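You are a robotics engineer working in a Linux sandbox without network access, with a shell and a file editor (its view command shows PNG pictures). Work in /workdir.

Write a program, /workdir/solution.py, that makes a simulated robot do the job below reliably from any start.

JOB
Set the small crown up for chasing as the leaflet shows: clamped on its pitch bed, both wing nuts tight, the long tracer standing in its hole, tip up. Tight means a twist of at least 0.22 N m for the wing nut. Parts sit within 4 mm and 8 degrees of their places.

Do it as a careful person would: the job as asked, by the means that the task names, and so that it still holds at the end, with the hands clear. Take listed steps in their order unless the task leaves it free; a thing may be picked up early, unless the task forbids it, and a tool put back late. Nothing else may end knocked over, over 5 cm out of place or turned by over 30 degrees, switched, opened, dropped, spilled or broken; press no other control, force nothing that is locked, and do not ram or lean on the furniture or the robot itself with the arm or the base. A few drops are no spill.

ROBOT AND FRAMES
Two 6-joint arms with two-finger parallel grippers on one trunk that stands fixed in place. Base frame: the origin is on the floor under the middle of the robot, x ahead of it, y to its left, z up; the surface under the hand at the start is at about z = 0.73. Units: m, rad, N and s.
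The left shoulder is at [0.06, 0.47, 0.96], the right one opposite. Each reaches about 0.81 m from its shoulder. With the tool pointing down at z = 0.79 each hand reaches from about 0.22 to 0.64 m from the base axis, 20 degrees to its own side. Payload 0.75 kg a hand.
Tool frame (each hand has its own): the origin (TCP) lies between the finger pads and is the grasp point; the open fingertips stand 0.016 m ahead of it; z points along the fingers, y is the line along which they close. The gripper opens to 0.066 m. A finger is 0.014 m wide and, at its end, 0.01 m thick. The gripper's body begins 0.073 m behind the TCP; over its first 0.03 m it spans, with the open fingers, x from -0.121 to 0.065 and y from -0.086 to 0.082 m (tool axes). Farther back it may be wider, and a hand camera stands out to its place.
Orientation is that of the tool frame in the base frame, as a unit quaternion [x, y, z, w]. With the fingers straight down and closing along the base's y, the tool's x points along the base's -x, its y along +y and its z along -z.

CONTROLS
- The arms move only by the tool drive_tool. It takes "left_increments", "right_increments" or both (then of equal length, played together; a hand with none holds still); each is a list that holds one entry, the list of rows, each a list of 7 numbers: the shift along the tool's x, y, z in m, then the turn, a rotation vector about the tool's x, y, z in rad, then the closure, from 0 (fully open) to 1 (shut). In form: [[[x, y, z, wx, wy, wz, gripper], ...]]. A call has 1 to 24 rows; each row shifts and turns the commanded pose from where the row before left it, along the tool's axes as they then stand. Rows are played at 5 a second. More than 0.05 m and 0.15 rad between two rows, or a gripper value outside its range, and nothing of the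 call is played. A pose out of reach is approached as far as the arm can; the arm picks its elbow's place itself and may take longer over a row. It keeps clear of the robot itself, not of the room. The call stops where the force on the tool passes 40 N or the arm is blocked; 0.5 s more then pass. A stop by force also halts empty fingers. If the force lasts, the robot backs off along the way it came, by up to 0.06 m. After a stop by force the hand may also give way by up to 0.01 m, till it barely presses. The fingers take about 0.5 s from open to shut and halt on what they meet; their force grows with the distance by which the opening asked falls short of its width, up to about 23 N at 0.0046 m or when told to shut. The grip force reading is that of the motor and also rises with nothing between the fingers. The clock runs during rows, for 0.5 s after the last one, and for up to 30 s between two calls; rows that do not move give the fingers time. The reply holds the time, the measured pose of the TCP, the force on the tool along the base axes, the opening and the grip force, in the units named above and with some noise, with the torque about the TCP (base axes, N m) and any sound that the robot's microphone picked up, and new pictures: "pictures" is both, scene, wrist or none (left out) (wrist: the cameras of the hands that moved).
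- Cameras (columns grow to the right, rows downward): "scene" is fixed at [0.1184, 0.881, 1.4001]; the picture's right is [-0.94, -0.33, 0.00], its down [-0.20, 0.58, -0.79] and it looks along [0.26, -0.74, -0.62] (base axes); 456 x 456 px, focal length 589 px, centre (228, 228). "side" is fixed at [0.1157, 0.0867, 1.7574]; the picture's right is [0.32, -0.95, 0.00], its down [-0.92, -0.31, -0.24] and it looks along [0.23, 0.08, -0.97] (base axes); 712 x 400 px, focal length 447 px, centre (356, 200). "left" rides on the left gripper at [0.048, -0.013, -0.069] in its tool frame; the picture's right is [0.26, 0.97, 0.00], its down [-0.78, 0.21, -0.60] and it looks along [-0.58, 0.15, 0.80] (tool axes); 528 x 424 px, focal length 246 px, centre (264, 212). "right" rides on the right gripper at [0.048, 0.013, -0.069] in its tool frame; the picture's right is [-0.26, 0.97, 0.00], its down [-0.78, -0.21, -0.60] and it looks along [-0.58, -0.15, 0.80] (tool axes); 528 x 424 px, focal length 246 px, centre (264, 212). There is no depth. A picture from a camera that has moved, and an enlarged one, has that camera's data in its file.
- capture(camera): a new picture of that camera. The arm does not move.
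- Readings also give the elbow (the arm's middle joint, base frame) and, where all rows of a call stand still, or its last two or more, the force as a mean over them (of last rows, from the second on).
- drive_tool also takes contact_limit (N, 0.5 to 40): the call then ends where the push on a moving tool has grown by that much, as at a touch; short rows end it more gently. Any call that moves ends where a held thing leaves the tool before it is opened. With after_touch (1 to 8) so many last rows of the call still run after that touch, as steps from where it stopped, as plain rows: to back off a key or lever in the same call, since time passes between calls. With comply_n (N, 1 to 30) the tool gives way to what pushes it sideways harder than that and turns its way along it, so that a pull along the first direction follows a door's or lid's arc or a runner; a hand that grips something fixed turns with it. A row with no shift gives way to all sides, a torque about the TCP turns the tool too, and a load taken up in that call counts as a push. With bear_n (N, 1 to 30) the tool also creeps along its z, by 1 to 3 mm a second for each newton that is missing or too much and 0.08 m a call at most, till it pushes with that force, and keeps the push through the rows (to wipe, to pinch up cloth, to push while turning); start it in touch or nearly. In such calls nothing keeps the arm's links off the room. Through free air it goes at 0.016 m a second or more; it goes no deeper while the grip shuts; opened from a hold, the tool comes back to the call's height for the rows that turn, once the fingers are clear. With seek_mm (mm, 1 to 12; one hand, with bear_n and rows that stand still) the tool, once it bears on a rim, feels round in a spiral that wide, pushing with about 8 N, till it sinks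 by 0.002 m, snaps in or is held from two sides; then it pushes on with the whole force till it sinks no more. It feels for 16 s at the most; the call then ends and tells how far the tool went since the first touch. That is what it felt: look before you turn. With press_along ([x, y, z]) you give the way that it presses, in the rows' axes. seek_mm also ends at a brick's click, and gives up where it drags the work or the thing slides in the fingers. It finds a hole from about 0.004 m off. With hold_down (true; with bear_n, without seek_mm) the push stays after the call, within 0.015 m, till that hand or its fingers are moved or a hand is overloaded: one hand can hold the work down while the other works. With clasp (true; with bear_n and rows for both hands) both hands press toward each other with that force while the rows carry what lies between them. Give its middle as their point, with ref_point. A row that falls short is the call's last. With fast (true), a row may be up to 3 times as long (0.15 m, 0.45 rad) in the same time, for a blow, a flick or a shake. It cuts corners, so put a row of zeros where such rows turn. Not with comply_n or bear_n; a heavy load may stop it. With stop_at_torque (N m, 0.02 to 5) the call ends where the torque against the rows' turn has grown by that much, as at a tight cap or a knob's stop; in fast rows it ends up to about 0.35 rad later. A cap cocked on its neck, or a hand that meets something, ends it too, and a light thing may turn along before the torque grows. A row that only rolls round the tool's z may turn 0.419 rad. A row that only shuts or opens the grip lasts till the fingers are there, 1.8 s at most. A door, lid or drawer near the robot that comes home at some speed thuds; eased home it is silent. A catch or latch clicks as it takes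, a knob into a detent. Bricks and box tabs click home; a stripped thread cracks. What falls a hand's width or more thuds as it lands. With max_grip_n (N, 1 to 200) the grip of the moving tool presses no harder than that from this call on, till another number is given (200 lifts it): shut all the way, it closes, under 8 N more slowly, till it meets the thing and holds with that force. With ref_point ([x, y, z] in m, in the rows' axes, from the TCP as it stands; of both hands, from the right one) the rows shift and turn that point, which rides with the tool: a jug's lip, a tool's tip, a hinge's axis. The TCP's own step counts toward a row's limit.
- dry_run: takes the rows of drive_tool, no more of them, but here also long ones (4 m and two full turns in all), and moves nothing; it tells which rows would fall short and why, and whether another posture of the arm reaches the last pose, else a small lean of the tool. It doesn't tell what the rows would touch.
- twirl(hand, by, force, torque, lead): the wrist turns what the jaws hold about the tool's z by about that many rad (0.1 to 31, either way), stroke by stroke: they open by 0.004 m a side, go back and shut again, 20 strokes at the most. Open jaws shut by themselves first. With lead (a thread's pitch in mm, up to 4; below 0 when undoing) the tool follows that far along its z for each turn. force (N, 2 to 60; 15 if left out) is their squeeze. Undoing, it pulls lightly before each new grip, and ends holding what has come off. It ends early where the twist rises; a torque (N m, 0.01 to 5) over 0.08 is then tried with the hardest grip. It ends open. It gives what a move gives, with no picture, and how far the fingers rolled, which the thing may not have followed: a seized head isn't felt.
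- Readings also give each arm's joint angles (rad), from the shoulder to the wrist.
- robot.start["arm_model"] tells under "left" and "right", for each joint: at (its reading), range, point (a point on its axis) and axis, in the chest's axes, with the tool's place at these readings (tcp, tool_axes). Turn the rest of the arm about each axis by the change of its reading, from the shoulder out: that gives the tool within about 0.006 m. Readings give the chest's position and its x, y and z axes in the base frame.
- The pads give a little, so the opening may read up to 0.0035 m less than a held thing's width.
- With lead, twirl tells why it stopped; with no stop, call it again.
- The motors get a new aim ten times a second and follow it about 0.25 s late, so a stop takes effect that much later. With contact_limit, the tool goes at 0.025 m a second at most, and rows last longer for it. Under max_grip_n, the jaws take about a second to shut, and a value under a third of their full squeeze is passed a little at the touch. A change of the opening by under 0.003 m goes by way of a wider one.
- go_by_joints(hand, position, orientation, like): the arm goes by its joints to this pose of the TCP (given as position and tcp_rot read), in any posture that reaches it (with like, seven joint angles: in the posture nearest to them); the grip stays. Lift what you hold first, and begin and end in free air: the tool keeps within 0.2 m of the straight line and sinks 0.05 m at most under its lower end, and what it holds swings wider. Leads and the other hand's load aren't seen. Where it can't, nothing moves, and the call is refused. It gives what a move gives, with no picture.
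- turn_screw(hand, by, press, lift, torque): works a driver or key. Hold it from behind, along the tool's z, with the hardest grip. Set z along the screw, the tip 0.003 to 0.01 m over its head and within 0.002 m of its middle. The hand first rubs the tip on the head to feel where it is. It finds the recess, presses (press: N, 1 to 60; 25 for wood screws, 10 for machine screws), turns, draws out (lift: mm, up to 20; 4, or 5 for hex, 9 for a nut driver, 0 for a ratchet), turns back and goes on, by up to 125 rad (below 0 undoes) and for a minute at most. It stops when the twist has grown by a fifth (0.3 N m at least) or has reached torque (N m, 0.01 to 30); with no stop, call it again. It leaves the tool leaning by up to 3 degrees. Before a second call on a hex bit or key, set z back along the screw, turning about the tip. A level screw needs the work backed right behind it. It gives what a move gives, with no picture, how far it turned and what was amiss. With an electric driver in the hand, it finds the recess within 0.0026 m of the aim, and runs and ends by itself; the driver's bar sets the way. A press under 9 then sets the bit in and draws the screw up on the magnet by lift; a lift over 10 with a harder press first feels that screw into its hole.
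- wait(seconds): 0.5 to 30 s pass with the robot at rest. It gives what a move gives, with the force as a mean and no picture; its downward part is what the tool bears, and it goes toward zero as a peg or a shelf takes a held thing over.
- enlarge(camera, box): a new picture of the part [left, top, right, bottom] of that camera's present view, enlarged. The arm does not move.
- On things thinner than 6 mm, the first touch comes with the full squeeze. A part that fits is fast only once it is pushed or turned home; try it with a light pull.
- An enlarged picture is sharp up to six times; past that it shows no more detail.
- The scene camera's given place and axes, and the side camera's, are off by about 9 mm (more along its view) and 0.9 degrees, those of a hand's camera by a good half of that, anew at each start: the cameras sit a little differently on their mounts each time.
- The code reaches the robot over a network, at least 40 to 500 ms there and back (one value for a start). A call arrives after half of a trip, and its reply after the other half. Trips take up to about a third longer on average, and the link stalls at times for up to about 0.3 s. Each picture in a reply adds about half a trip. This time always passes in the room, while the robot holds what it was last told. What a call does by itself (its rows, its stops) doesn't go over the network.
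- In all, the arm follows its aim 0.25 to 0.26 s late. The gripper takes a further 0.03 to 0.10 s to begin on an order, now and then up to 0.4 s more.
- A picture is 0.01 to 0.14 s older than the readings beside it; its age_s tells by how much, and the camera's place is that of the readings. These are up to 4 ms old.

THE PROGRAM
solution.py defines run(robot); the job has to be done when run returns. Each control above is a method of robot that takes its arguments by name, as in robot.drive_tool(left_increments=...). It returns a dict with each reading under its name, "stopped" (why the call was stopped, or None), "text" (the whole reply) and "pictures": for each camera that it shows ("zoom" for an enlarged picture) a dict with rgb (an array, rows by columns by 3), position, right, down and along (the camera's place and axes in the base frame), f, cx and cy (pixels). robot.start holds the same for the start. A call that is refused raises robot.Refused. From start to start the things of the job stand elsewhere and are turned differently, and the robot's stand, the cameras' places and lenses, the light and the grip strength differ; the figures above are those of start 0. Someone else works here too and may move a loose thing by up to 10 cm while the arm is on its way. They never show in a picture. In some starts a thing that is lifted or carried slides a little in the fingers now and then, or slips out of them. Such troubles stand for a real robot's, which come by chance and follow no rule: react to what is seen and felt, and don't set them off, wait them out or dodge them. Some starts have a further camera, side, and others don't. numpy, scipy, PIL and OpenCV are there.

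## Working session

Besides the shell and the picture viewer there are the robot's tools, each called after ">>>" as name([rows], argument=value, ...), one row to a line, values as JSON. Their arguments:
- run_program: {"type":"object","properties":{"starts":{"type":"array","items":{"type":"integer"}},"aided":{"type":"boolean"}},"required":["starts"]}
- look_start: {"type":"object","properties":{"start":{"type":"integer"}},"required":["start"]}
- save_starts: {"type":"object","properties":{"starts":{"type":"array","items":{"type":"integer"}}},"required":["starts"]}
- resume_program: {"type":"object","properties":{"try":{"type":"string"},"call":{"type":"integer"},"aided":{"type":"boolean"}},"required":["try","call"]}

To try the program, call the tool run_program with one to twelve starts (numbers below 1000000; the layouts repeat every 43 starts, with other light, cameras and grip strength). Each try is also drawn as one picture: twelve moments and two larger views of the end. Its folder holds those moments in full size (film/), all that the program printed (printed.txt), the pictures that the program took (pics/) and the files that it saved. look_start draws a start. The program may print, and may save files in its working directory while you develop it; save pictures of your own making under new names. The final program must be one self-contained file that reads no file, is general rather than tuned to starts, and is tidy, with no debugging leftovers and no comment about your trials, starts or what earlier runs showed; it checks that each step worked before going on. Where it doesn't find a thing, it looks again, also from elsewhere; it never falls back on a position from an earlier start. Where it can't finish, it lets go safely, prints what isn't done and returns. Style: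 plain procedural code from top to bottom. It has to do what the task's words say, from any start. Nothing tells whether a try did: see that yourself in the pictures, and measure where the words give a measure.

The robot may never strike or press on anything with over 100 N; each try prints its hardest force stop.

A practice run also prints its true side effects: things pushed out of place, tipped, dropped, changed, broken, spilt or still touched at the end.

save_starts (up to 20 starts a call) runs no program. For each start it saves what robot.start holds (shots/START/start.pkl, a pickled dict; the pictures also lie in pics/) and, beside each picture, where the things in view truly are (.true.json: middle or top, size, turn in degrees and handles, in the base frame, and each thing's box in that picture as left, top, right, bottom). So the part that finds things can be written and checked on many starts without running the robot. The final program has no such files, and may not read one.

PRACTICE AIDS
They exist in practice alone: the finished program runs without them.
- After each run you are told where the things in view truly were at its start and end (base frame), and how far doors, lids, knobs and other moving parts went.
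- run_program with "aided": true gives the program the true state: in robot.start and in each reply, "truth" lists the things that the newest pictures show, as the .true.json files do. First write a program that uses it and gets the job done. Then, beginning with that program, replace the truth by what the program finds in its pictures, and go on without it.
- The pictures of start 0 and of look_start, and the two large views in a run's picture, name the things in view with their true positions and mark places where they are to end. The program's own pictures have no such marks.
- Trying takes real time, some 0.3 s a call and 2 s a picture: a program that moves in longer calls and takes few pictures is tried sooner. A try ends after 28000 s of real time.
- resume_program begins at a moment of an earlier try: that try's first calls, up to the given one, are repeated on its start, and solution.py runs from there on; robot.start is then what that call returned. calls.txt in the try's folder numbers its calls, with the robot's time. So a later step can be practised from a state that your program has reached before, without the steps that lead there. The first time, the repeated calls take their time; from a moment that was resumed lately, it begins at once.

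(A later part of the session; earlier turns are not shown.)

>>> run_program(starts=[49,62,61,69,77,57,52,66,78,59,80,83], aided=true)

```text
start 49: the program ran to its end; ended at 1129 s after 680 calls; force stops 0; side effects: none; picture: runs/038_start49/film.png
truly, at the start (base frame, m): pitch bed middle [0.5, 0.349, 0.76], turned -144.0 degrees; small pitch-filled crown middle [0.377, 0.297, 0.78], turned 0.0 degrees; clamp bar middle [0.474, -0.274, 0.752], turned -83.0 degrees; long tracer middle [0.55, -0.233, 0.764], turned -90.0 degrees; wing nut middle [0.472, -0.188, 0.756], turned -98.0 degrees; wing nut middle [0.598, 0.005, 0.756], turned -15.0 degrees; chasing clamp middle [0.417, 0.052, 0.807], turned -90.0 degrees; grey work board middle [0.452, 0.052, 0.747], turned -90.0 degrees
truly, at the end (base frame, m): pitch bed middle [0.416, 0.078, 0.784], turned -89.0 degrees; small pitch-filled crown middle [0.416, 0.072, 0.815], turned 0.0 degrees; clamp bar middle [0.417, 0.099, 0.852], turned -89.0 degrees; long tracer middle [0.417, -0.032, 0.803], turned -91.0 degrees; wing nut middle [0.348, 0.098, 0.871], turned -145.0 degrees; wing nut middle [0.484, 0.1, 0.871], turned -30.0 degrees; blue name plate middle [0.417, 0.555, 0.766], turned -90.0 degrees; red name plate middle [0.465, 0.555, 0.766], turned -90.0 degrees; yellow name plate middle [0.513, 0.555, 0.766], turned -90.0 degrees; plate block middle [0.465, 0.555, 0.74], turned -90.0 degrees
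RESULT None calls 680 t 1129.0

start 62: the program ran to its end; ended at 1190 s after 738 calls; force stops 0; side effects: none; picture: runs/038_start62/film.png
truly, at the start (base frame, m): pitch bed middle [0.522, 0.246, 0.76], turned 41.0 degrees; small pitch-filled crown middle [0.327, 0.247, 0.78], turned 0.0 degrees; clamp bar middle [0.367, -0.263, 0.756], turned 141.0 degrees; long tracer middle [0.5, -0.283, 0.764], turned -90.0 degrees; wing nut middle [0.506, -0.159, 0.756], turned 81.0 degrees; wing nut middle [0.373, -0.387, 0.738], turned 35.0 degrees; chasing clamp middle [0.367, 0.002, 0.807], turned -90.0 degrees; grey work board middle [0.402, 0.002, 0.747], turned -90.0 degrees; leaflet middle [0.714, -0.048, 0.863], turned -90.0 degrees
truly, at the end (base frame, m): pitch bed middle [0.367, 0.026, 0.784], turned -90.0 degrees; small pitch-filled crown middle [0.367, 0.02, 0.815], turned -1.0 degrees; clamp bar middle [0.368, 0.048, 0.852], turned -90.0 degrees; long tracer middle [0.367, -0.083, 0.803], turned -88.0 degrees; wing nut middle [0.435, 0.048, 0.871], turned 90.0 degrees; wing nut middle [0.299, 0.048, 0.871], turned 157.0 degrees; blue name plate middle [0.367, 0.505, 0.766], turned -90.0 degrees; red name plate middle [0.415, 0.505, 0.766], turned -90.0 degrees; yellow name plate middle [0.463, 0.505, 0.766], turned -90.0 degrees; plate block middle [0.415, 0.505, 0.74], turned -90.0 degrees; divider middle [0.615, 0.478, 0.768], turned -90.0 degrees; blue checked cloth middle [0.454, 0.681, 0.747]; divider middle [0.615, 0.522, 0.768], turned -90.0 degrees; slotted block middle [0.615, 0.5, 0.74], turned -90.0 degrees
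RESULT None calls 738 t 1190.1

start 61: the program ran to its end; ended at 2227 s after 1288 calls; force stops 0; side effects: none; picture: runs/038_start61/film.png
truly, at the start (base frame, m): pitch bed middle [0.513, 0.147, 0.76], turned 97.0 degrees; small pitch-filled crown middle [0.377, 0.197, 0.78], turned 0.0 degrees; clamp bar middle [0.521, -0.257, 0.752], turned 125.0 degrees; long tracer middle [0.55, -0.333, 0.764], turned -90.0 degrees; wing nut middle [0.364, -0.295, 0.756], turned 152.0 degrees; wing nut middle [0.386, -0.447, 0.738], turned -3.0 degrees; chasing clamp middle [0.417, -0.048, 0.807], turned -90.0 degrees; grey work board middle [0.452, -0.048, 0.747], turned -90.0 degrees; leaflet middle [0.767, -0.024, 0.863], turned -86.0 degrees
truly, at the end (base frame, m): pitch bed middle [0.418, -0.024, 0.784], turned -90.0 degrees; small pitch-filled crown middle [0.418, -0.03, 0.815], turned 0.0 degrees; clamp bar middle [0.418, -0.003, 0.852], turned -90.0 degrees; long tracer middle [0.418, -0.133, 0.803], turned -90.0 degrees; wing nut middle [0.485, -0.002, 0.871], turned -50.0 degrees; wing nut middle [0.349, -0.003, 0.871], turned -21.0 degrees; chasing clamp middle [0.418, -0.049, 0.807], turned -90.0 degrees; grey work board middle [0.452, -0.048, 0.747], turned -90.0 degrees; blue name plate middle [0.417, 0.455, 0.766], turned -90.0 degrees; red name plate middle [0.465, 0.455, 0.766], turned -90.0 degrees; yellow name plate middle [0.513, 0.455, 0.766], turned -90.0 degrees; plate block middle [0.465, 0.455, 0.74], turned -90.0 degrees; leaflet middle [0.767, -0.024, 0.863], turned -86.0 degrees; blue checked cloth middle [0.503, 0.631, 0.747]; divider middle [0.665, 0.428, 0.768], turned -90.0 degrees
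RESULT None calls 1288 t 2225.0

start 69: the program ran to its end; ended at 998 s after 663 calls; force stops 0; side effects: none; picture: runs/038_start69/film.png
truly, at the start (base frame, m): pitch bed middle [0.448, 0.238, 0.76], turned 21.0 degrees; small pitch-filled crown middle [0.327, 0.247, 0.78], turned 0.0 degrees; clamp bar middle [0.529, -0.093, 0.752], turned 30.0 degrees; long tracer middle [0.5, -0.283, 0.764], turned -90.0 degrees; wing nut middle [0.415, -0.242, 0.756], turned -62.0 degrees; wing nut middle [0.276, -0.296, 0.756], turned 175.0 degrees; chasing clamp middle [0.367, 0.002, 0.807], turned -90.0 degrees; grey work board middle [0.402, 0.002, 0.747], turned -90.0 degrees; leaflet middle [0.728, -0.02, 0.863], turned -91.0 degrees
truly, at the end (base frame, m): pitch bed middle [0.367, 0.026, 0.784], turned -90.0 degrees; small pitch-filled crown middle [0.366, 0.02, 0.815], turned -1.0 degrees; clamp bar middle [0.367, 0.047, 0.852], turned 90.0 degrees; long tracer middle [0.367, -0.084, 0.803], turned -90.0 degrees; wing nut middle [0.435, 0.048, 0.871], turned -149.0 degrees; wing nut middle [0.299, 0.048, 0.871], turned -19.0 degrees; blue name plate middle [0.367, 0.505, 0.766], turned -90.0 degrees; red name plate middle [0.415, 0.505, 0.766], turned -90.0 degrees; yellow name plate middle [0.463, 0.505, 0.766], turned -90.0 degrees; plate block middle [0.415, 0.505, 0.74], turned -90.0 degrees; divider middle [0.615, 0.478, 0.768], turned -90.0 degrees; blue checked cloth middle [0.454, 0.681, 0.747]; divider middle [0.615, 0.522, 0.768], turned -90.0 degrees; slotted block middle [0.615, 0.5, 0.74], turned -90.0 degrees
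RESULT None calls 663 t 997.9

start 77: the program ran to its end; ended at 1039 s after 701 calls; force stops 1, the hardest at 40 N; side effects: none; picture: runs/038_start77/film.png
truly, at the start (base frame, m): pitch bed middle [0.479, 0.186, 0.76], turned -84.0 degrees; small pitch-filled crown middle [0.327, 0.147, 0.78], turned 0.0 degrees; clamp bar middle [0.382, -0.365, 0.756], turned 150.0 degrees; long tracer middle [0.5, -0.383, 0.764], turned -90.0 degrees; wing nut middle [0.471, -0.484, 0.738], turned 7.0 degrees; wing nut middle [0.519, -0.32, 0.756], turned -4.0 degrees; chasing clamp middle [0.367, -0.098, 0.807], turned -90.0 degrees; grey work board middle [0.402, -0.098, 0.747], turned -90.0 degrees; leaflet middle [0.713, -0.107, 0.863], turned -87.0 degrees
truly, at the end (base frame, m): pitch bed middle [0.367, -0.073, 0.784], turned -90.0 degrees; small pitch-filled crown middle [0.367, -0.079, 0.815], turned -180.0 degrees; clamp bar middle [0.367, -0.051, 0.852], turned 90.0 degrees; long tracer middle [0.336, -0.182, 0.782], turned -121.0 degrees; wing nut middle [0.299, -0.052, 0.871], turned 151.0 degrees; wing nut middle [0.435, -0.052, 0.871], turned -28.0 degrees; blue name plate middle [0.367, 0.405, 0.766], turned -90.0 degrees; red name plate middle [0.415, 0.405, 0.766], turned -90.0 degrees; yellow name plate middle [0.463, 0.405, 0.766], turned -90.0 degrees; plate block middle [0.415, 0.405, 0.74], turned -90.0 degrees; blue checked cloth middle [0.454, 0.581, 0.747]; divider middle [0.615, 0.422, 0.768], turned -90.0 degrees; divider middle [0.615, 0.378, 0.768], turned -90.0 degrees; slotted block middle [0.615, 0.4, 0.74], turned -90.0 degrees; chasing clamp middle [0.367, -0.098, 0.807], turned -90.0 degrees
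RESULT the tracer does not stand in its hole calls 701 t 1039.5

start 57: the program ran to its end; ended at 957 s after 589 calls; force stops 0; side effects: none; picture: runs/038_start57/film.png
truly, at the start (base frame, m): pitch bed middle [0.533, 0.158, 0.76], turned -95.0 degrees; small pitch-filled crown middle [0.327, 0.447, 0.78], turned 0.0 degrees; clamp bar middle [0.41, -0.026, 0.756], turned -94.0 degrees; long tracer middle [0.5, -0.083, 0.764], turned -90.0 degrees; wing nut middle [0.294, -0.052, 0.756], turned -105.0 degrees; wing nut middle [0.323, -0.179, 0.741], turned 26.0 degrees; chasing clamp middle [0.367, 0.202, 0.807], turned -90.0 degrees; grey work board middle [0.402, 0.202, 0.747], turned -90.0 degrees; leaflet middle [0.721, 0.132, 0.863], turned -93.0 degrees
truly, at the end (base frame, m): pitch bed middle [0.368, 0.226, 0.784], turned -90.0 degrees; small pitch-filled crown middle [0.367, 0.222, 0.815], turned 0.0 degrees; clamp bar middle [0.367, 0.248, 0.852], turned -91.0 degrees; long tracer middle [0.367, 0.117, 0.803], turned 90.0 degrees; wing nut middle [0.435, 0.248, 0.871], turned 155.0 degrees; wing nut middle [0.299, 0.248, 0.871], turned -25.0 degrees; chasing clamp middle [0.367, 0.202, 0.807], turned -90.0 degrees; grey work board middle [0.402, 0.202, 0.747], turned -90.0 degrees; blue name plate middle [0.367, 0.705, 0.766], turned -90.0 degrees; red name plate middle [0.415, 0.705, 0.766], turned -90.0 degrees; yellow name plate middle [0.463, 0.705, 0.766], turned -90.0 degrees; plate block middle [0.415, 0.705, 0.74], turned -90.0 degrees
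RESULT None calls 589 t 956.5

start 52: the program ran to its end; ended at 1030 s after 641 calls; force stops 0; side effects: none; picture: runs/038_start52/film.png
truly, at the start (base frame, m): pitch bed middle [0.526, 0.148, 0.76], turned 165.0 degrees; small pitch-filled crown middle [0.377, 0.197, 0.78], turned 0.0 degrees; clamp bar middle [0.572, -0.18, 0.752], turned 153.0 degrees; long tracer middle [0.55, -0.333, 0.764], turned -90.0 degrees; wing nut middle [0.32, -0.254, 0.756], turned -23.0 degrees; wing nut middle [0.301, -0.364, 0.756], turned 7.0 degrees; chasing clamp middle [0.417, -0.048, 0.807], turned -90.0 degrees; grey work board middle [0.452, -0.048, 0.747], turned -90.0 degrees; blue name plate middle [0.417, 0.455, 0.766], turned -90.0 degrees
truly, at the end (base frame, m): pitch bed middle [0.417, -0.023, 0.784], turned -90.0 degrees; small pitch-filled crown middle [0.417, -0.029, 0.815], turned -1.0 degrees; clamp bar middle [0.417, -0.003, 0.852], turned 90.0 degrees; long tracer middle [0.385, -0.132, 0.782], turned -120.0 degrees; wing nut middle [0.485, -0.003, 0.871], turned 138.0 degrees; wing nut middle [0.349, -0.002, 0.871], turned 102.0 degrees; blue name plate middle [0.417, 0.455, 0.766], turned -90.0 degrees; red name plate middle [0.465, 0.455, 0.766], turned -90.0 degrees; yellow name plate middle [0.513, 0.455, 0.766], turned -90.0 degrees; plate block middle [0.465, 0.455, 0.74], turned -90.0 degrees; blue checked cloth middle [0.504, 0.631, 0.747]
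RESULT the tracer does not stand in its hole calls 641 t 1030.2

start 66: the program ran to its end; ended at 1079 s after 645 calls; force stops 0; side effects: none; picture: runs/038_start66/film.png
truly, at the start (base frame, m): pitch bed middle [0.447, 0.125, 0.76], turned -38.0 degrees; small pitch-filled crown middle [0.327, 0.147, 0.78], turned 0.0 degrees; clamp bar middle [0.362, -0.449, 0.752], turned -97.0 degrees; long tracer middle [0.5, -0.383, 0.764], turned -90.0 degrees; wing nut middle [0.382, -0.245, 0.756], turned 176.0 degrees; wing nut middle [0.582, -0.383, 0.756], turned -101.0 degrees; chasing clamp middle [0.367, -0.098, 0.807], turned -90.0 degrees; grey work board middle [0.402, -0.098, 0.747], turned -90.0 degrees; leaflet middle [0.717, -0.139, 0.863], turned -89.0 degrees; blue name plate middle [0.367, 0.405, 0.766], turned -90.0 degrees; red name plate middle [0.415, 0.405, 0.766], turned -90.0 degrees; yellow name plate middle [0.463, 0.405, 0.766], turned -90.0 degrees
truly, at the end (base frame, m): pitch bed middle [0.367, -0.073, 0.784], turned -90.0 degrees; small pitch-filled crown middle [0.366, -0.079, 0.815], turned -1.0 degrees; clamp bar middle [0.368, -0.053, 0.852], turned 90.0 degrees; long tracer middle [0.366, -0.183, 0.803], turned 91.0 degrees; wing nut middle [0.435, -0.052, 0.871], turned 149.0 degrees; wing nut middle [0.299, -0.052, 0.871], turned -22.0 degrees; blue name plate middle [0.367, 0.405, 0.766], turned -90.0 degrees; red name plate middle [0.415, 0.405, 0.766], turned -90.0 degrees; yellow name plate middle [0.463, 0.405, 0.766], turned -90.0 degrees; plate block middle [0.415, 0.405, 0.74], turned -90.0 degrees; blue checked cloth middle [0.454, 0.581, 0.747]; divider middle [0.615, 0.422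, 0.768], turned -90.0 degrees; divider middle [0.615, 0.378, 0.768], turned -90.0 degrees; slotted block middle [0.615, 0.4, 0.74], turned -90.0 degrees; chasing clamp middle [0.367, -0.098, 0.807], turned -90.0 degrees
RESULT None calls 645 t 1079.2

start 78: the program ran to its end; ended at 979 s after 682 calls; force stops 0; side effects: none; picture: runs/038_start78/film.png
truly, at the start (base frame, m): pitch bed middle [0.555, 0.108, 0.76], turned 159.0 degrees; small pitch-filled crown middle [0.377, 0.147, 0.78], turned 0.0 degrees; clamp bar middle [0.381, -0.348, 0.752], turned -70.0 degrees; long tracer middle [0.55, -0.383, 0.764], turned -90.0 degrees; wing nut middle [0.497, -0.435, 0.756], turned 83.0 degrees; wing nut middle [0.546, -0.334, 0.756], turned 38.0 degrees; chasing clamp middle [0.417, -0.098, 0.807], turned -90.0 degrees; grey work board middle [0.452, -0.098, 0.747], turned -90.0 degrees; leaflet middle [0.761, -0.106, 0.863], turned -88.0 degrees
truly, at the end (base frame, m): pitch bed middle [0.478, 0.14, 0.76], turned -120.0 degrees; small pitch-filled crown middle [0.376, 0.147, 0.78], turned 0.0 degrees; clamp bar middle [0.381, -0.348, 0.752], turned -70.0 degrees; long tracer middle [0.55, -0.383, 0.764], turned -90.0 degrees; wing nut middle [0.497, -0.435, 0.756], turned 83.0 degrees; wing nut middle [0.546, -0.334, 0.756], turned 38.0 degrees; blue name plate middle [0.417, 0.405, 0.766], turned -90.0 degrees; red name plate middle [0.465, 0.405, 0.766], turned -90.0 degrees; yellow name plate middle [0.513, 0.405, 0.766], turned -90.0 degrees; plate block middle [0.465, 0.405, 0.74], turned -90.0 degrees; blue checked cloth middle [0.504, 0.581, 0.747]; divider middle [0.665, 0.422, 0.768], turned -90.0 degrees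; divider middle [0.665, 0.378, 0.768], turned -90.0 degrees
RESULT the bed is not in its place calls 682 t 978.4

start 59: the program ran to its end; ended at 1164 s after 654 calls; force stops 0; side effects: none; picture: runs/038_start59/film.png
truly, at the start (base frame, m): pitch bed middle [0.632, 0.382, 0.76], turned 123.0 degrees; small pitch-filled crown middle [0.427, 0.347, 0.78], turned 0.0 degrees; clamp bar middle [0.487, -0.088, 0.761], turned -90.0 degrees; long tracer middle [0.6, -0.183, 0.764], turned -90.0 degrees; wing nut middle [0.484, -0.198, 0.756], turned -110.0 degrees; wing nut middle [0.556, -0.253, 0.756], turned -90.0 degrees; chasing clamp middle [0.467, 0.102, 0.807], turned -90.0 degrees; grey work board middle [0.502, 0.102, 0.747], turned -90.0 degrees
truly, at the end (base frame, m): pitch bed middle [0.468, 0.127, 0.784], turned -90.0 degrees; small pitch-filled crown middle [0.467, 0.121, 0.815], turned 0.0 degrees; clamp bar middle [0.468, 0.148, 0.852], turned 90.0 degrees; long tracer middle [0.467, 0.017, 0.803], turned -89.0 degrees; wing nut middle [0.535, 0.148, 0.871], turned 171.0 degrees; wing nut middle [0.399, 0.148, 0.871], turned 158.0 degrees; blue name plate middle [0.467, 0.605, 0.766], turned -90.0 degrees; red name plate middle [0.515, 0.605, 0.766], turned -90.0 degrees; plate block middle [0.515, 0.605, 0.74], turned -90.0 degrees; yellow name plate middle [0.563, 0.605, 0.766], turned -90.0 degrees
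RESULT None calls 654 t 1163.3

start 80: the program ran to its end; ended at 836 s after 470 calls; force stops 0; side effects: none; picture: runs/038_start80/film.png
truly, at the start (base frame, m): pitch bed middle [0.602, 0.362, 0.76], turned 34.0 degrees; small pitch-filled crown middle [0.427, 0.297, 0.78], turned 0.0 degrees; clamp bar middle [0.439, -0.216, 0.757], turned -174.0 degrees; long tracer middle [0.6, -0.233, 0.764], turned -90.0 degrees; wing nut middle [0.519, -0.218, 0.756], turned -121.0 degrees; wing nut middle [0.576, -0.285, 0.756], turned 162.0 degrees; chasing clamp middle [0.467, 0.052, 0.807], turned -90.0 degrees; grey work board middle [0.502, 0.052, 0.747], turned -90.0 degrees
truly, at the end (base frame, m): pitch bed middle [0.489, 0.061, 0.784], turned -98.0 degrees; small pitch-filled crown middle [0.488, 0.055, 0.815], turned -8.0 degrees; clamp bar middle [0.492, 0.082, 0.852], turned 82.0 degrees; long tracer middle [0.6, -0.233, 0.764], turned -90.0 degrees; wing nut middle [0.559, 0.072, 0.874], turned -41.0 degrees; wing nut middle [0.576, -0.285, 0.756], turned 162.0 degrees; blue name plate middle [0.467, 0.555, 0.766], turned -90.0 degrees; red name plate middle [0.515, 0.555, 0.766], turned -90.0 degrees; plate block middle [0.515, 0.555, 0.74], turned -90.0 degrees; yellow name plate middle [0.563, 0.555, 0.766], turned -90.0 degrees
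RESULT a wing nut is not on its stud and tight calls 470 t 835.6

start 83: the program ran to its end; ended at 1015 s after 639 calls; force stops 0; side effects: none; picture: runs/038_start83/film.png
truly, at the start (base frame, m): pitch bed middle [0.53, 0.288, 0.76], turned 39.0 degrees; small pitch-filled crown middle [0.377, 0.247, 0.78], turned 0.0 degrees; clamp bar middle [0.437, -0.188, 0.761], turned -90.0 degrees; long tracer middle [0.55, -0.283, 0.764], turned -90.0 degrees; wing nut middle [0.576, -0.173, 0.756], turned -18.0 degrees; wing nut middle [0.569, -0.021, 0.756], turned 39.0 degrees; chasing clamp middle [0.417, 0.002, 0.807], turned -90.0 degrees; grey work board middle [0.452, 0.002, 0.747], turned -90.0 degrees
truly, at the end (base frame, m): pitch bed middle [0.418, 0.028, 0.784], turned -90.0 degrees; small pitch-filled crown middle [0.417, 0.022, 0.815], turned 0.0 degrees; clamp bar middle [0.417, 0.048, 0.852], turned -90.0 degrees; long tracer middle [0.416, -0.084, 0.803], turned -90.0 degrees; wing nut middle [0.349, 0.048, 0.871], turned 123.0 degrees; wing nut middle [0.485, 0.048, 0.871], turned 16.0 degrees; blue name plate middle [0.417, 0.505, 0.766], turned -90.0 degrees; red name plate middle [0.465, 0.505, 0.766], turned -90.0 degrees; yellow name plate middle [0.513, 0.505, 0.766], turned -90.0 degrees; plate block middle [0.465, 0.505, 0.74], turned -90.0 degrees; blue checked cloth middle [0.504, 0.681, 0.747]
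RESULT None calls 639 t 1014.7
```

```bash
cd /workdir; wc -l src/*.py; cat src/a_geometry.py src/b_things.py src/c_fit.py
```

```text
  149 src/a_geometry.py
   37 src/b_things.py
   96 src/c_fit.py
  144 src/d_arm.py
   78 src/e_room.py
  214 src/f_move.py
  194 src/g_look.py
  102 src/h_parts.py
  283 src/i_find.py
  126 src/j_plan.py
  200 src/k_handle.py
  107 src/l_nuts.py
   42 src/y_job.py
   13 src/z_main.py
 1785 total
"""Sets the small crown up for chasing: bed, crown, bar, two wing nuts, tracer.

All places are kept in the work frame: the origin lies on the board under the middle of the clamp's base, y points
from the square hole toward the studs and z points up. Shapes are written in mm, everything else in m and rad.
"""
import itertools

import cv2
import numpy as np
from scipy.spatial import ConvexHull
from scipy.spatial.transform import Rotation

MM = 0.001
DEG = np.pi / 180
HANDS = ('left', 'right')
SIDE = {'left': -1, 'right': 1}
OTHER = {'left': 'right', 'right': 'left'}


# ---------------------------------------------------------------- poses

def shift(x=0.0, y=0.0, z=0.0):
    pose = np.eye(4)
    pose[:3, 3] = x, y, z
    return pose


def spin(axis, angle):
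    """The turn about x, y or z (axis 0, 1 or 2)."""
    pose = np.eye(4)
    i, j = (axis + 1) % 3, (axis + 2) % 3
    pose[i, i] = pose[j, j] = np.cos(angle)
    pose[j, i] = np.sin(angle)
    pose[i, j] = -pose[j, i]
    return pose


def to_pose(six):
    """The pose of a shift and a rotation vector."""
    pose = shift(*six[:3])
    pose[:3, :3] = cv2.Rodrigues(np.array(six[3:], float))[0]
    return pose


def to_six(pose):
    return np.r_[pose[:3, 3], Rotation.from_matrix(pose[:3, :3]).as_rotvec()]


def inv(pose):
    return np.linalg.inv(pose)


def norm(vectors):
    return np.linalg.norm(vectors, axis=-1)


def unit(vectors):
    return vectors / (norm(vectors)[..., None] + 1e-12)


def apply(pose, points):
    return np.asarray(points) @ pose[:3, :3].T + pose[:3, 3]


def nudged(pose, six):
    """The pose shifted, and turned about its own origin, along the outer axes."""
    return shift(*pose[:3, 3]) @ to_pose(six) @ shift(*-pose[:3, 3]) @ pose


def between(start, end):
    """The nudge that leads from one pose to another."""
    return np.r_[end[:3, 3] - start[:3, 3], Rotation.from_matrix(end[:3, :3] @ start[:3, :3].T).as_rotvec()]


# ---------------------------------------------------------------- shapes

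def solid(points, drawn=True):
    """The convex body round these points: its faces, and its edges with the normals of the two faces at each."""
    hull = ConvexHull(np.array(points, float) * MM)
    faces = hull.equations
    i, k = np.nonzero(hull.neighbors > np.arange(len(faces))[:, None])
    j = hull.neighbors[i, k]
    bend = (faces[i, :3] * faces[j, :3]).sum(1)
    ends = [hull.points[hull.simplices[i, (k + n) % 3]] for n in (1, 2)]
    edges = np.stack(ends + [faces[i, :3], faces[j, :3]], 1)
    keep = (bend < 0.99999) & drawn
    return dict(faces=np.unique(faces.round(7), axis=0), edges=edges[keep], sharp=bend[keep] < 0.8,
                corners=hull.points[hull.vertices])


def block(xs, ys, zs, drawn=True):
    return solid([(x, y, z) for x in xs for y in ys for z in zs], drawn)


def circle(radius, z, x=0, y=0):
    angles = np.arange(24) * 15 * DEG
    return np.c_[x + 1.006 * radius * np.cos(angles), y + 1.006 * radius * np.sin(angles), np.full(24, z)]


def lathed(profile, x=0, y=0, drawn=True):
    return solid(np.vstack([circle(radius, z, x, y) for radius, z in profile]), drawn)


def rim(loop, normal=(0, 0, 1)):
    """The rim of a hole in a face."""
    loop = np.array(loop, float) * MM
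    normals = np.tile(normal, (len(loop), 1))
    return dict(faces=None, edges=np.stack([loop, np.roll(loop, -1, 0), normals, normals], 1),
                sharp=np.ones(len(loop), bool), corners=loop)


def oblong(xs, ys, z):
    return [(xs[0], ys[0], z), (xs[1], ys[0], z), (xs[1], ys[1], z), (xs[0], ys[1], z)]


def behind(points, eye, shape, pose, margin=-0.0001):
    """Which of the points the shape hides from the eye."""
    points, eye = apply(inv(pose), points), apply(inv(pose), eye)
    hidden = np.zeros(len(points), bool)
    for part in shape:
        faces = part['faces']
        if faces is not None:
            at_point = points @ faces[:, :3].T + faces[:, 3] - margin
            at_eye = faces[:, :3] @ eye + faces[:, 3] - margin
            crossing = at_point / (at_point - at_eye + 1e-15)
            enters = np.where(at_point > 0, np.where(at_eye < 0, crossing, 2), 0).max(1)
            leaves = np.where((at_point <= 0) & (at_eye > 0), crossing, 1).min(1)
            hidden |= enters < leaves
    return hidden


def outline(shape, pose, eye, spacing):
    """Points on the edges seen from the eye, about `spacing` rad apart, each with the way across the edge."""
    near = apply(inv(pose), eye)
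    edges = np.concatenate([part['edges'] for part in shape])
    sharp = np.concatenate([part['sharp'] for part in shape])
    facing = ((near - edges[:, :1]) * edges[:, 2:]).sum(2) > 0
    edges = edges[(facing[:, 0] != facing[:, 1]) | (facing.all(1) & sharp)]
    along, sight = edges[:, 1] - edges[:, 0], near - edges[:, :2].mean(1)
    lengths = norm(np.cross(along, sight)) / (sight ** 2).sum(1) / spacing
    ends = np.r_[0, np.cumsum(lengths)]
    steps = np.arange(0.5, ends[-1], max(1, ends[-1] / 4000))
    i = np.searchsorted(ends, steps) - 1
    points = edges[i, 0] + along[i] * ((steps - ends[i]) / lengths[i])[:, None]
    across = unit(np.cross(along[i], near - points))
    across *= np.where((across * (edges[i, 2] + edges[i, 3])).sum(1) < 0, -1, 1)[:, None]
    points, across = apply(pose, points), across @ pose[:3, :3].T
    seen = ~behind(points, eye, shape, pose)
    return points[seen], across[seen]


# ---------------------------------------------------------------- the things of the job

STUDS = ((-68.0, 46.0), (68.0, 46.0))
BASE = [block((-85, 85), (-120, 120), (8.1, 31.6)),
        block((-87, 87), (-122, 122), (0, 8.1), drawn=False),
        rim(oblong((-30.6, 30.6), (-32.7, 82.8), 31.7)),
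        rim(oblong((-7.4, 7.4), (-92.4, -77.6), 31.7))]
BASE += [lathed(profile, x, y) for x, y in STUDS for profile in (
    ((11.8, 31.6), (11.8, 36.4)), ((7.8, 36.4), (7.8, 103.1)), ((3.95, 103.1), (3.95, 122.3), (2.95, 123.8)))]
BED = [block((-27.8, 27.8), (-54.8, 54.8), (0.3, 29.7))]
CROWN = [lathed(profile) for profile in (
    ((1, -47), (9, -43), (10.5, -41), (12.5, -37), (13, -35)),
    ((13, -35), (18.5, -30), (21, -22), (20.5, -14), (19, -10)),
    ((19, -10), (21.5, -7), (20, -3)),
    ((20, -3), (24.5, 2), (28.7, 13), (29, 25), (28.5, 36), (27.5, 41), (24, 47)))]
BAR = [block((-82.5, 82.5), (-12, 12), (0, 11.7)), block((-25, 25), (-10, 10), (-3, 0), drawn=False),
       rim(circle(4.5, 11.8, -68.3)), rim(circle(4.5, 11.8, 68.3))]
WING = ((8.5, 3), (18.1, 8.1), (19.1, 10.1), (20.4, 18.4), (19.4, 20.9), (16.7, 21.9), (13, 21.9), (11, 20.6), (7, 12))
NUT = [lathed(((9.35, 0), (7.4, 12.1))), rim(circle(4.35, 12.2))]
NUT += [solid([(side * r, y, z) for r, z in WING for y in (-1.9, 1.9)]) for side in (-1, 1)]
TRACER = [block((-4.9, 4.9), (-4.9, 4.9), (-47.3, 26)),
          solid(oblong((-4.9, 4.9), (-4.9, 4.9), 26) + oblong((-0.4, 0.4), (-4.6, 4.6), 47.7))]
BOARD_X, BOARD_Y, TABLE_Z = (-150, 220), (-370, 370), -15
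STANDS = [block((x - 5, x + 5), (-210, -170), (0, 12)) for x in (-25, 65)]
STANDS += [block((x - 4, x + 4), (-307, -263), (0, 18)) for x in (107, 152)]
STANDS += [block((-75, -5), (y - 5, y + 5), (0, 20)) for y in (228.5, 279)]

FINGER = [[(x, y, z) for z, xs, ys in sections for x in xs for y in ys] for sections in (
    ((16, (-1.3, 8.7), (0, 1.4)), (-28, (-19, 16), (3, 21))),
    ((-28, (-19, 16), (3, 22)), (-58, (-31, 26), (4, 27))))]
FINGERS = [[solid(np.array(piece) * (1, side, 1)) for piece in FINGER] for side in (-1, 1)]


def fingers_at(pose, gap):
    return [(shape, pose @ shift(y=side * gap / 2)) for side, shape in zip((-1, 1), FINGERS)]


# ---------------------------------------------------------------- fitting shapes to pictures

def project(view, points):
    local = apply(inv(view['camera']), points)
    depth = np.maximum(local[..., 2:], 0.001)
    return local[..., :2] / depth * view['f'] + view['centre']


def sample(image, pixels):
    pixels = pixels.astype(np.float32)
    return cv2.remap(image, pixels[..., 0], pixels[..., 1], cv2.INTER_LINEAR, borderMode=cv2.BORDER_REPLICATE)


def make_view(picture, camera):
    """A picture made ready for fitting: its brightness and two colour differences, and the camera's pose."""
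    rgb = cv2.GaussianBlur(picture['rgb'].astype(np.float32), (0, 0), 0.7)
    mix = np.float32([[0.33, 0.33, 0.33], [1.2, -1.2, 0], [0.6, 0.6, -1.2]])
    return dict(rgb=rgb, tones=rgb @ mix.T, f=picture['f'], camera=camera, hiding=[],
                centre=np.array([picture['cx'], picture['cy']]) - 0.5)


def in_sight(view, points, border=2):
    """Which of the points lie in the picture with nothing known in front of them."""
    pixels = project(view, points)
    seen = ((pixels > border) & (pixels < np.array(view['rgb'].shape[1::-1]) - border - 1)).all(1)
    for shape, pose in view['hiding']:
        seen[seen] = ~behind(points[seen], view['camera'][:3, 3], shape, pose, 0.0006)
    return seen


def edge_points(view, shape, pose, spacing=4):
    """The shape's visible edge points, their pixels, their normals there, and how a nudge moves them along these."""
    camera = view['camera']
    points, across = outline(shape, pose, camera[:3, 3], spacing / view['f'])
    seen = in_sight(view, points)
    points, across = points[seen], across[seen]
    flat = across @ camera[:3, :2]
    scale = view['f'] / ((points - camera[:3, 3]) @ camera[:3, 2]) / norm(flat)
    slopes = np.c_[across, np.cross(points - pose[:3, 3], across)] * scale[:, None]
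    return project(view, points), unit(flat), slopes


def edge_peaks(view, pixels, normals, reach):
    """The places and strengths of the picture's edges within reach (px) across each edge point."""
    steps = np.arange(-reach - 1, reach + 1.1, 0.5)
    profile = sample(view['tones'], pixels[:, None] + normals[:, None] * steps[:, None])
    change = norm(profile[:, 2:] - profile[:, :-2])
    before, here, after = change[:, :-2], change[:, 1:-1], change[:, 2:]
    peak = (here >= before) & (here > after)
    places = steps[2:-2] + peak * 0.25 * (before - after) / np.minimum(before - 2 * here + after, -1e-6)
    return places, peak * here ** 2 / (here ** 2 + 8 ** 2)


def fit(view, shape, pose, spread, reaches):
    """Moves the shape, within the covariance `spread`, onto the edges in the view.

    Returns its pose, the share of its visible edges that were found (overall, and in the worst direction), and what
    the picture tells of the pose (information).
    """
    prior, total = np.linalg.inv(spread), np.zeros(6)
    for reach in reaches:
        pixels, normals, slopes = edge_points(view, shape, pose)
        if len(pixels) < 12:
            return pose, (0.0, 0.0), np.zeros((6, 6))
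        places, strengths = edge_peaks(view, pixels, normals, reach)
        step = np.zeros(6)
        for width in np.geomspace(reach / 2, max(reach / 6, 0.6), 7):
            weights = strengths * np.exp(-0.5 * ((places - (slopes @ step)[:, None]) / width) ** 2)
            support = weights.sum(1)
            offsets = (weights * places).sum(1) / (support + 1e-9)
            support = support / (support + 0.15)
            weighted = slopes.T * support / (8 * width ** 2)
            step = np.linalg.solve(weighted @ slopes + prior, weighted @ offsets - prior @ total)
        pose, total = nudged(pose, step), total + step
    shares = np.linalg.solve(normals.T @ normals + 0.5 * np.eye(2), normals.T * support @ normals)
    return pose, (support.mean(), np.linalg.eigvals(shares).real.min()), weighted @ slopes


def best_slide(view, shape, pose, reach):
    """The slide of the shape's outline over the picture, up to `reach` px, that meets most edges, and its score."""
    if 'edges' not in view:
        dx, dy = (cv2.Sobel(view['tones'], -1, *order) / 8 for order in ((1, 0), (0, 1)))
        change = np.stack([norm(dx * np.cos(a) + dy * np.sin(a)) for a in np.arange(8) * np.pi / 8])
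        aligned = (change / (change.max(0) + 1e-6)) ** 4 * change ** 2 / (change ** 2 + 8 ** 2)
        view['edges'] = np.pad([cv2.GaussianBlur(layer, (0, 0), 1.0) for layer in aligned],
                               ((0, 0), (80, 80), (80, 80)), constant_values=0.1)
    pixels, normals, _ = edge_points(view, shape, pose)
    if len(pixels) < 8:
        return np.zeros(2), 0.0
    layers = np.round(np.arctan2(normals[:, 1], normals[:, 0]) / np.pi * 8).astype(int) % 8
    votes = sum(view['edges'][layer, v - reach:v + reach + 1, u - reach:u + reach + 1]
                for layer, (u, v) in zip(layers, np.round(pixels).astype(int) + 80)) / len(pixels)
    v, u = np.unravel_index(votes.argmax(), votes.shape)
    return np.array([u - reach, v - reach]), votes.max()
```

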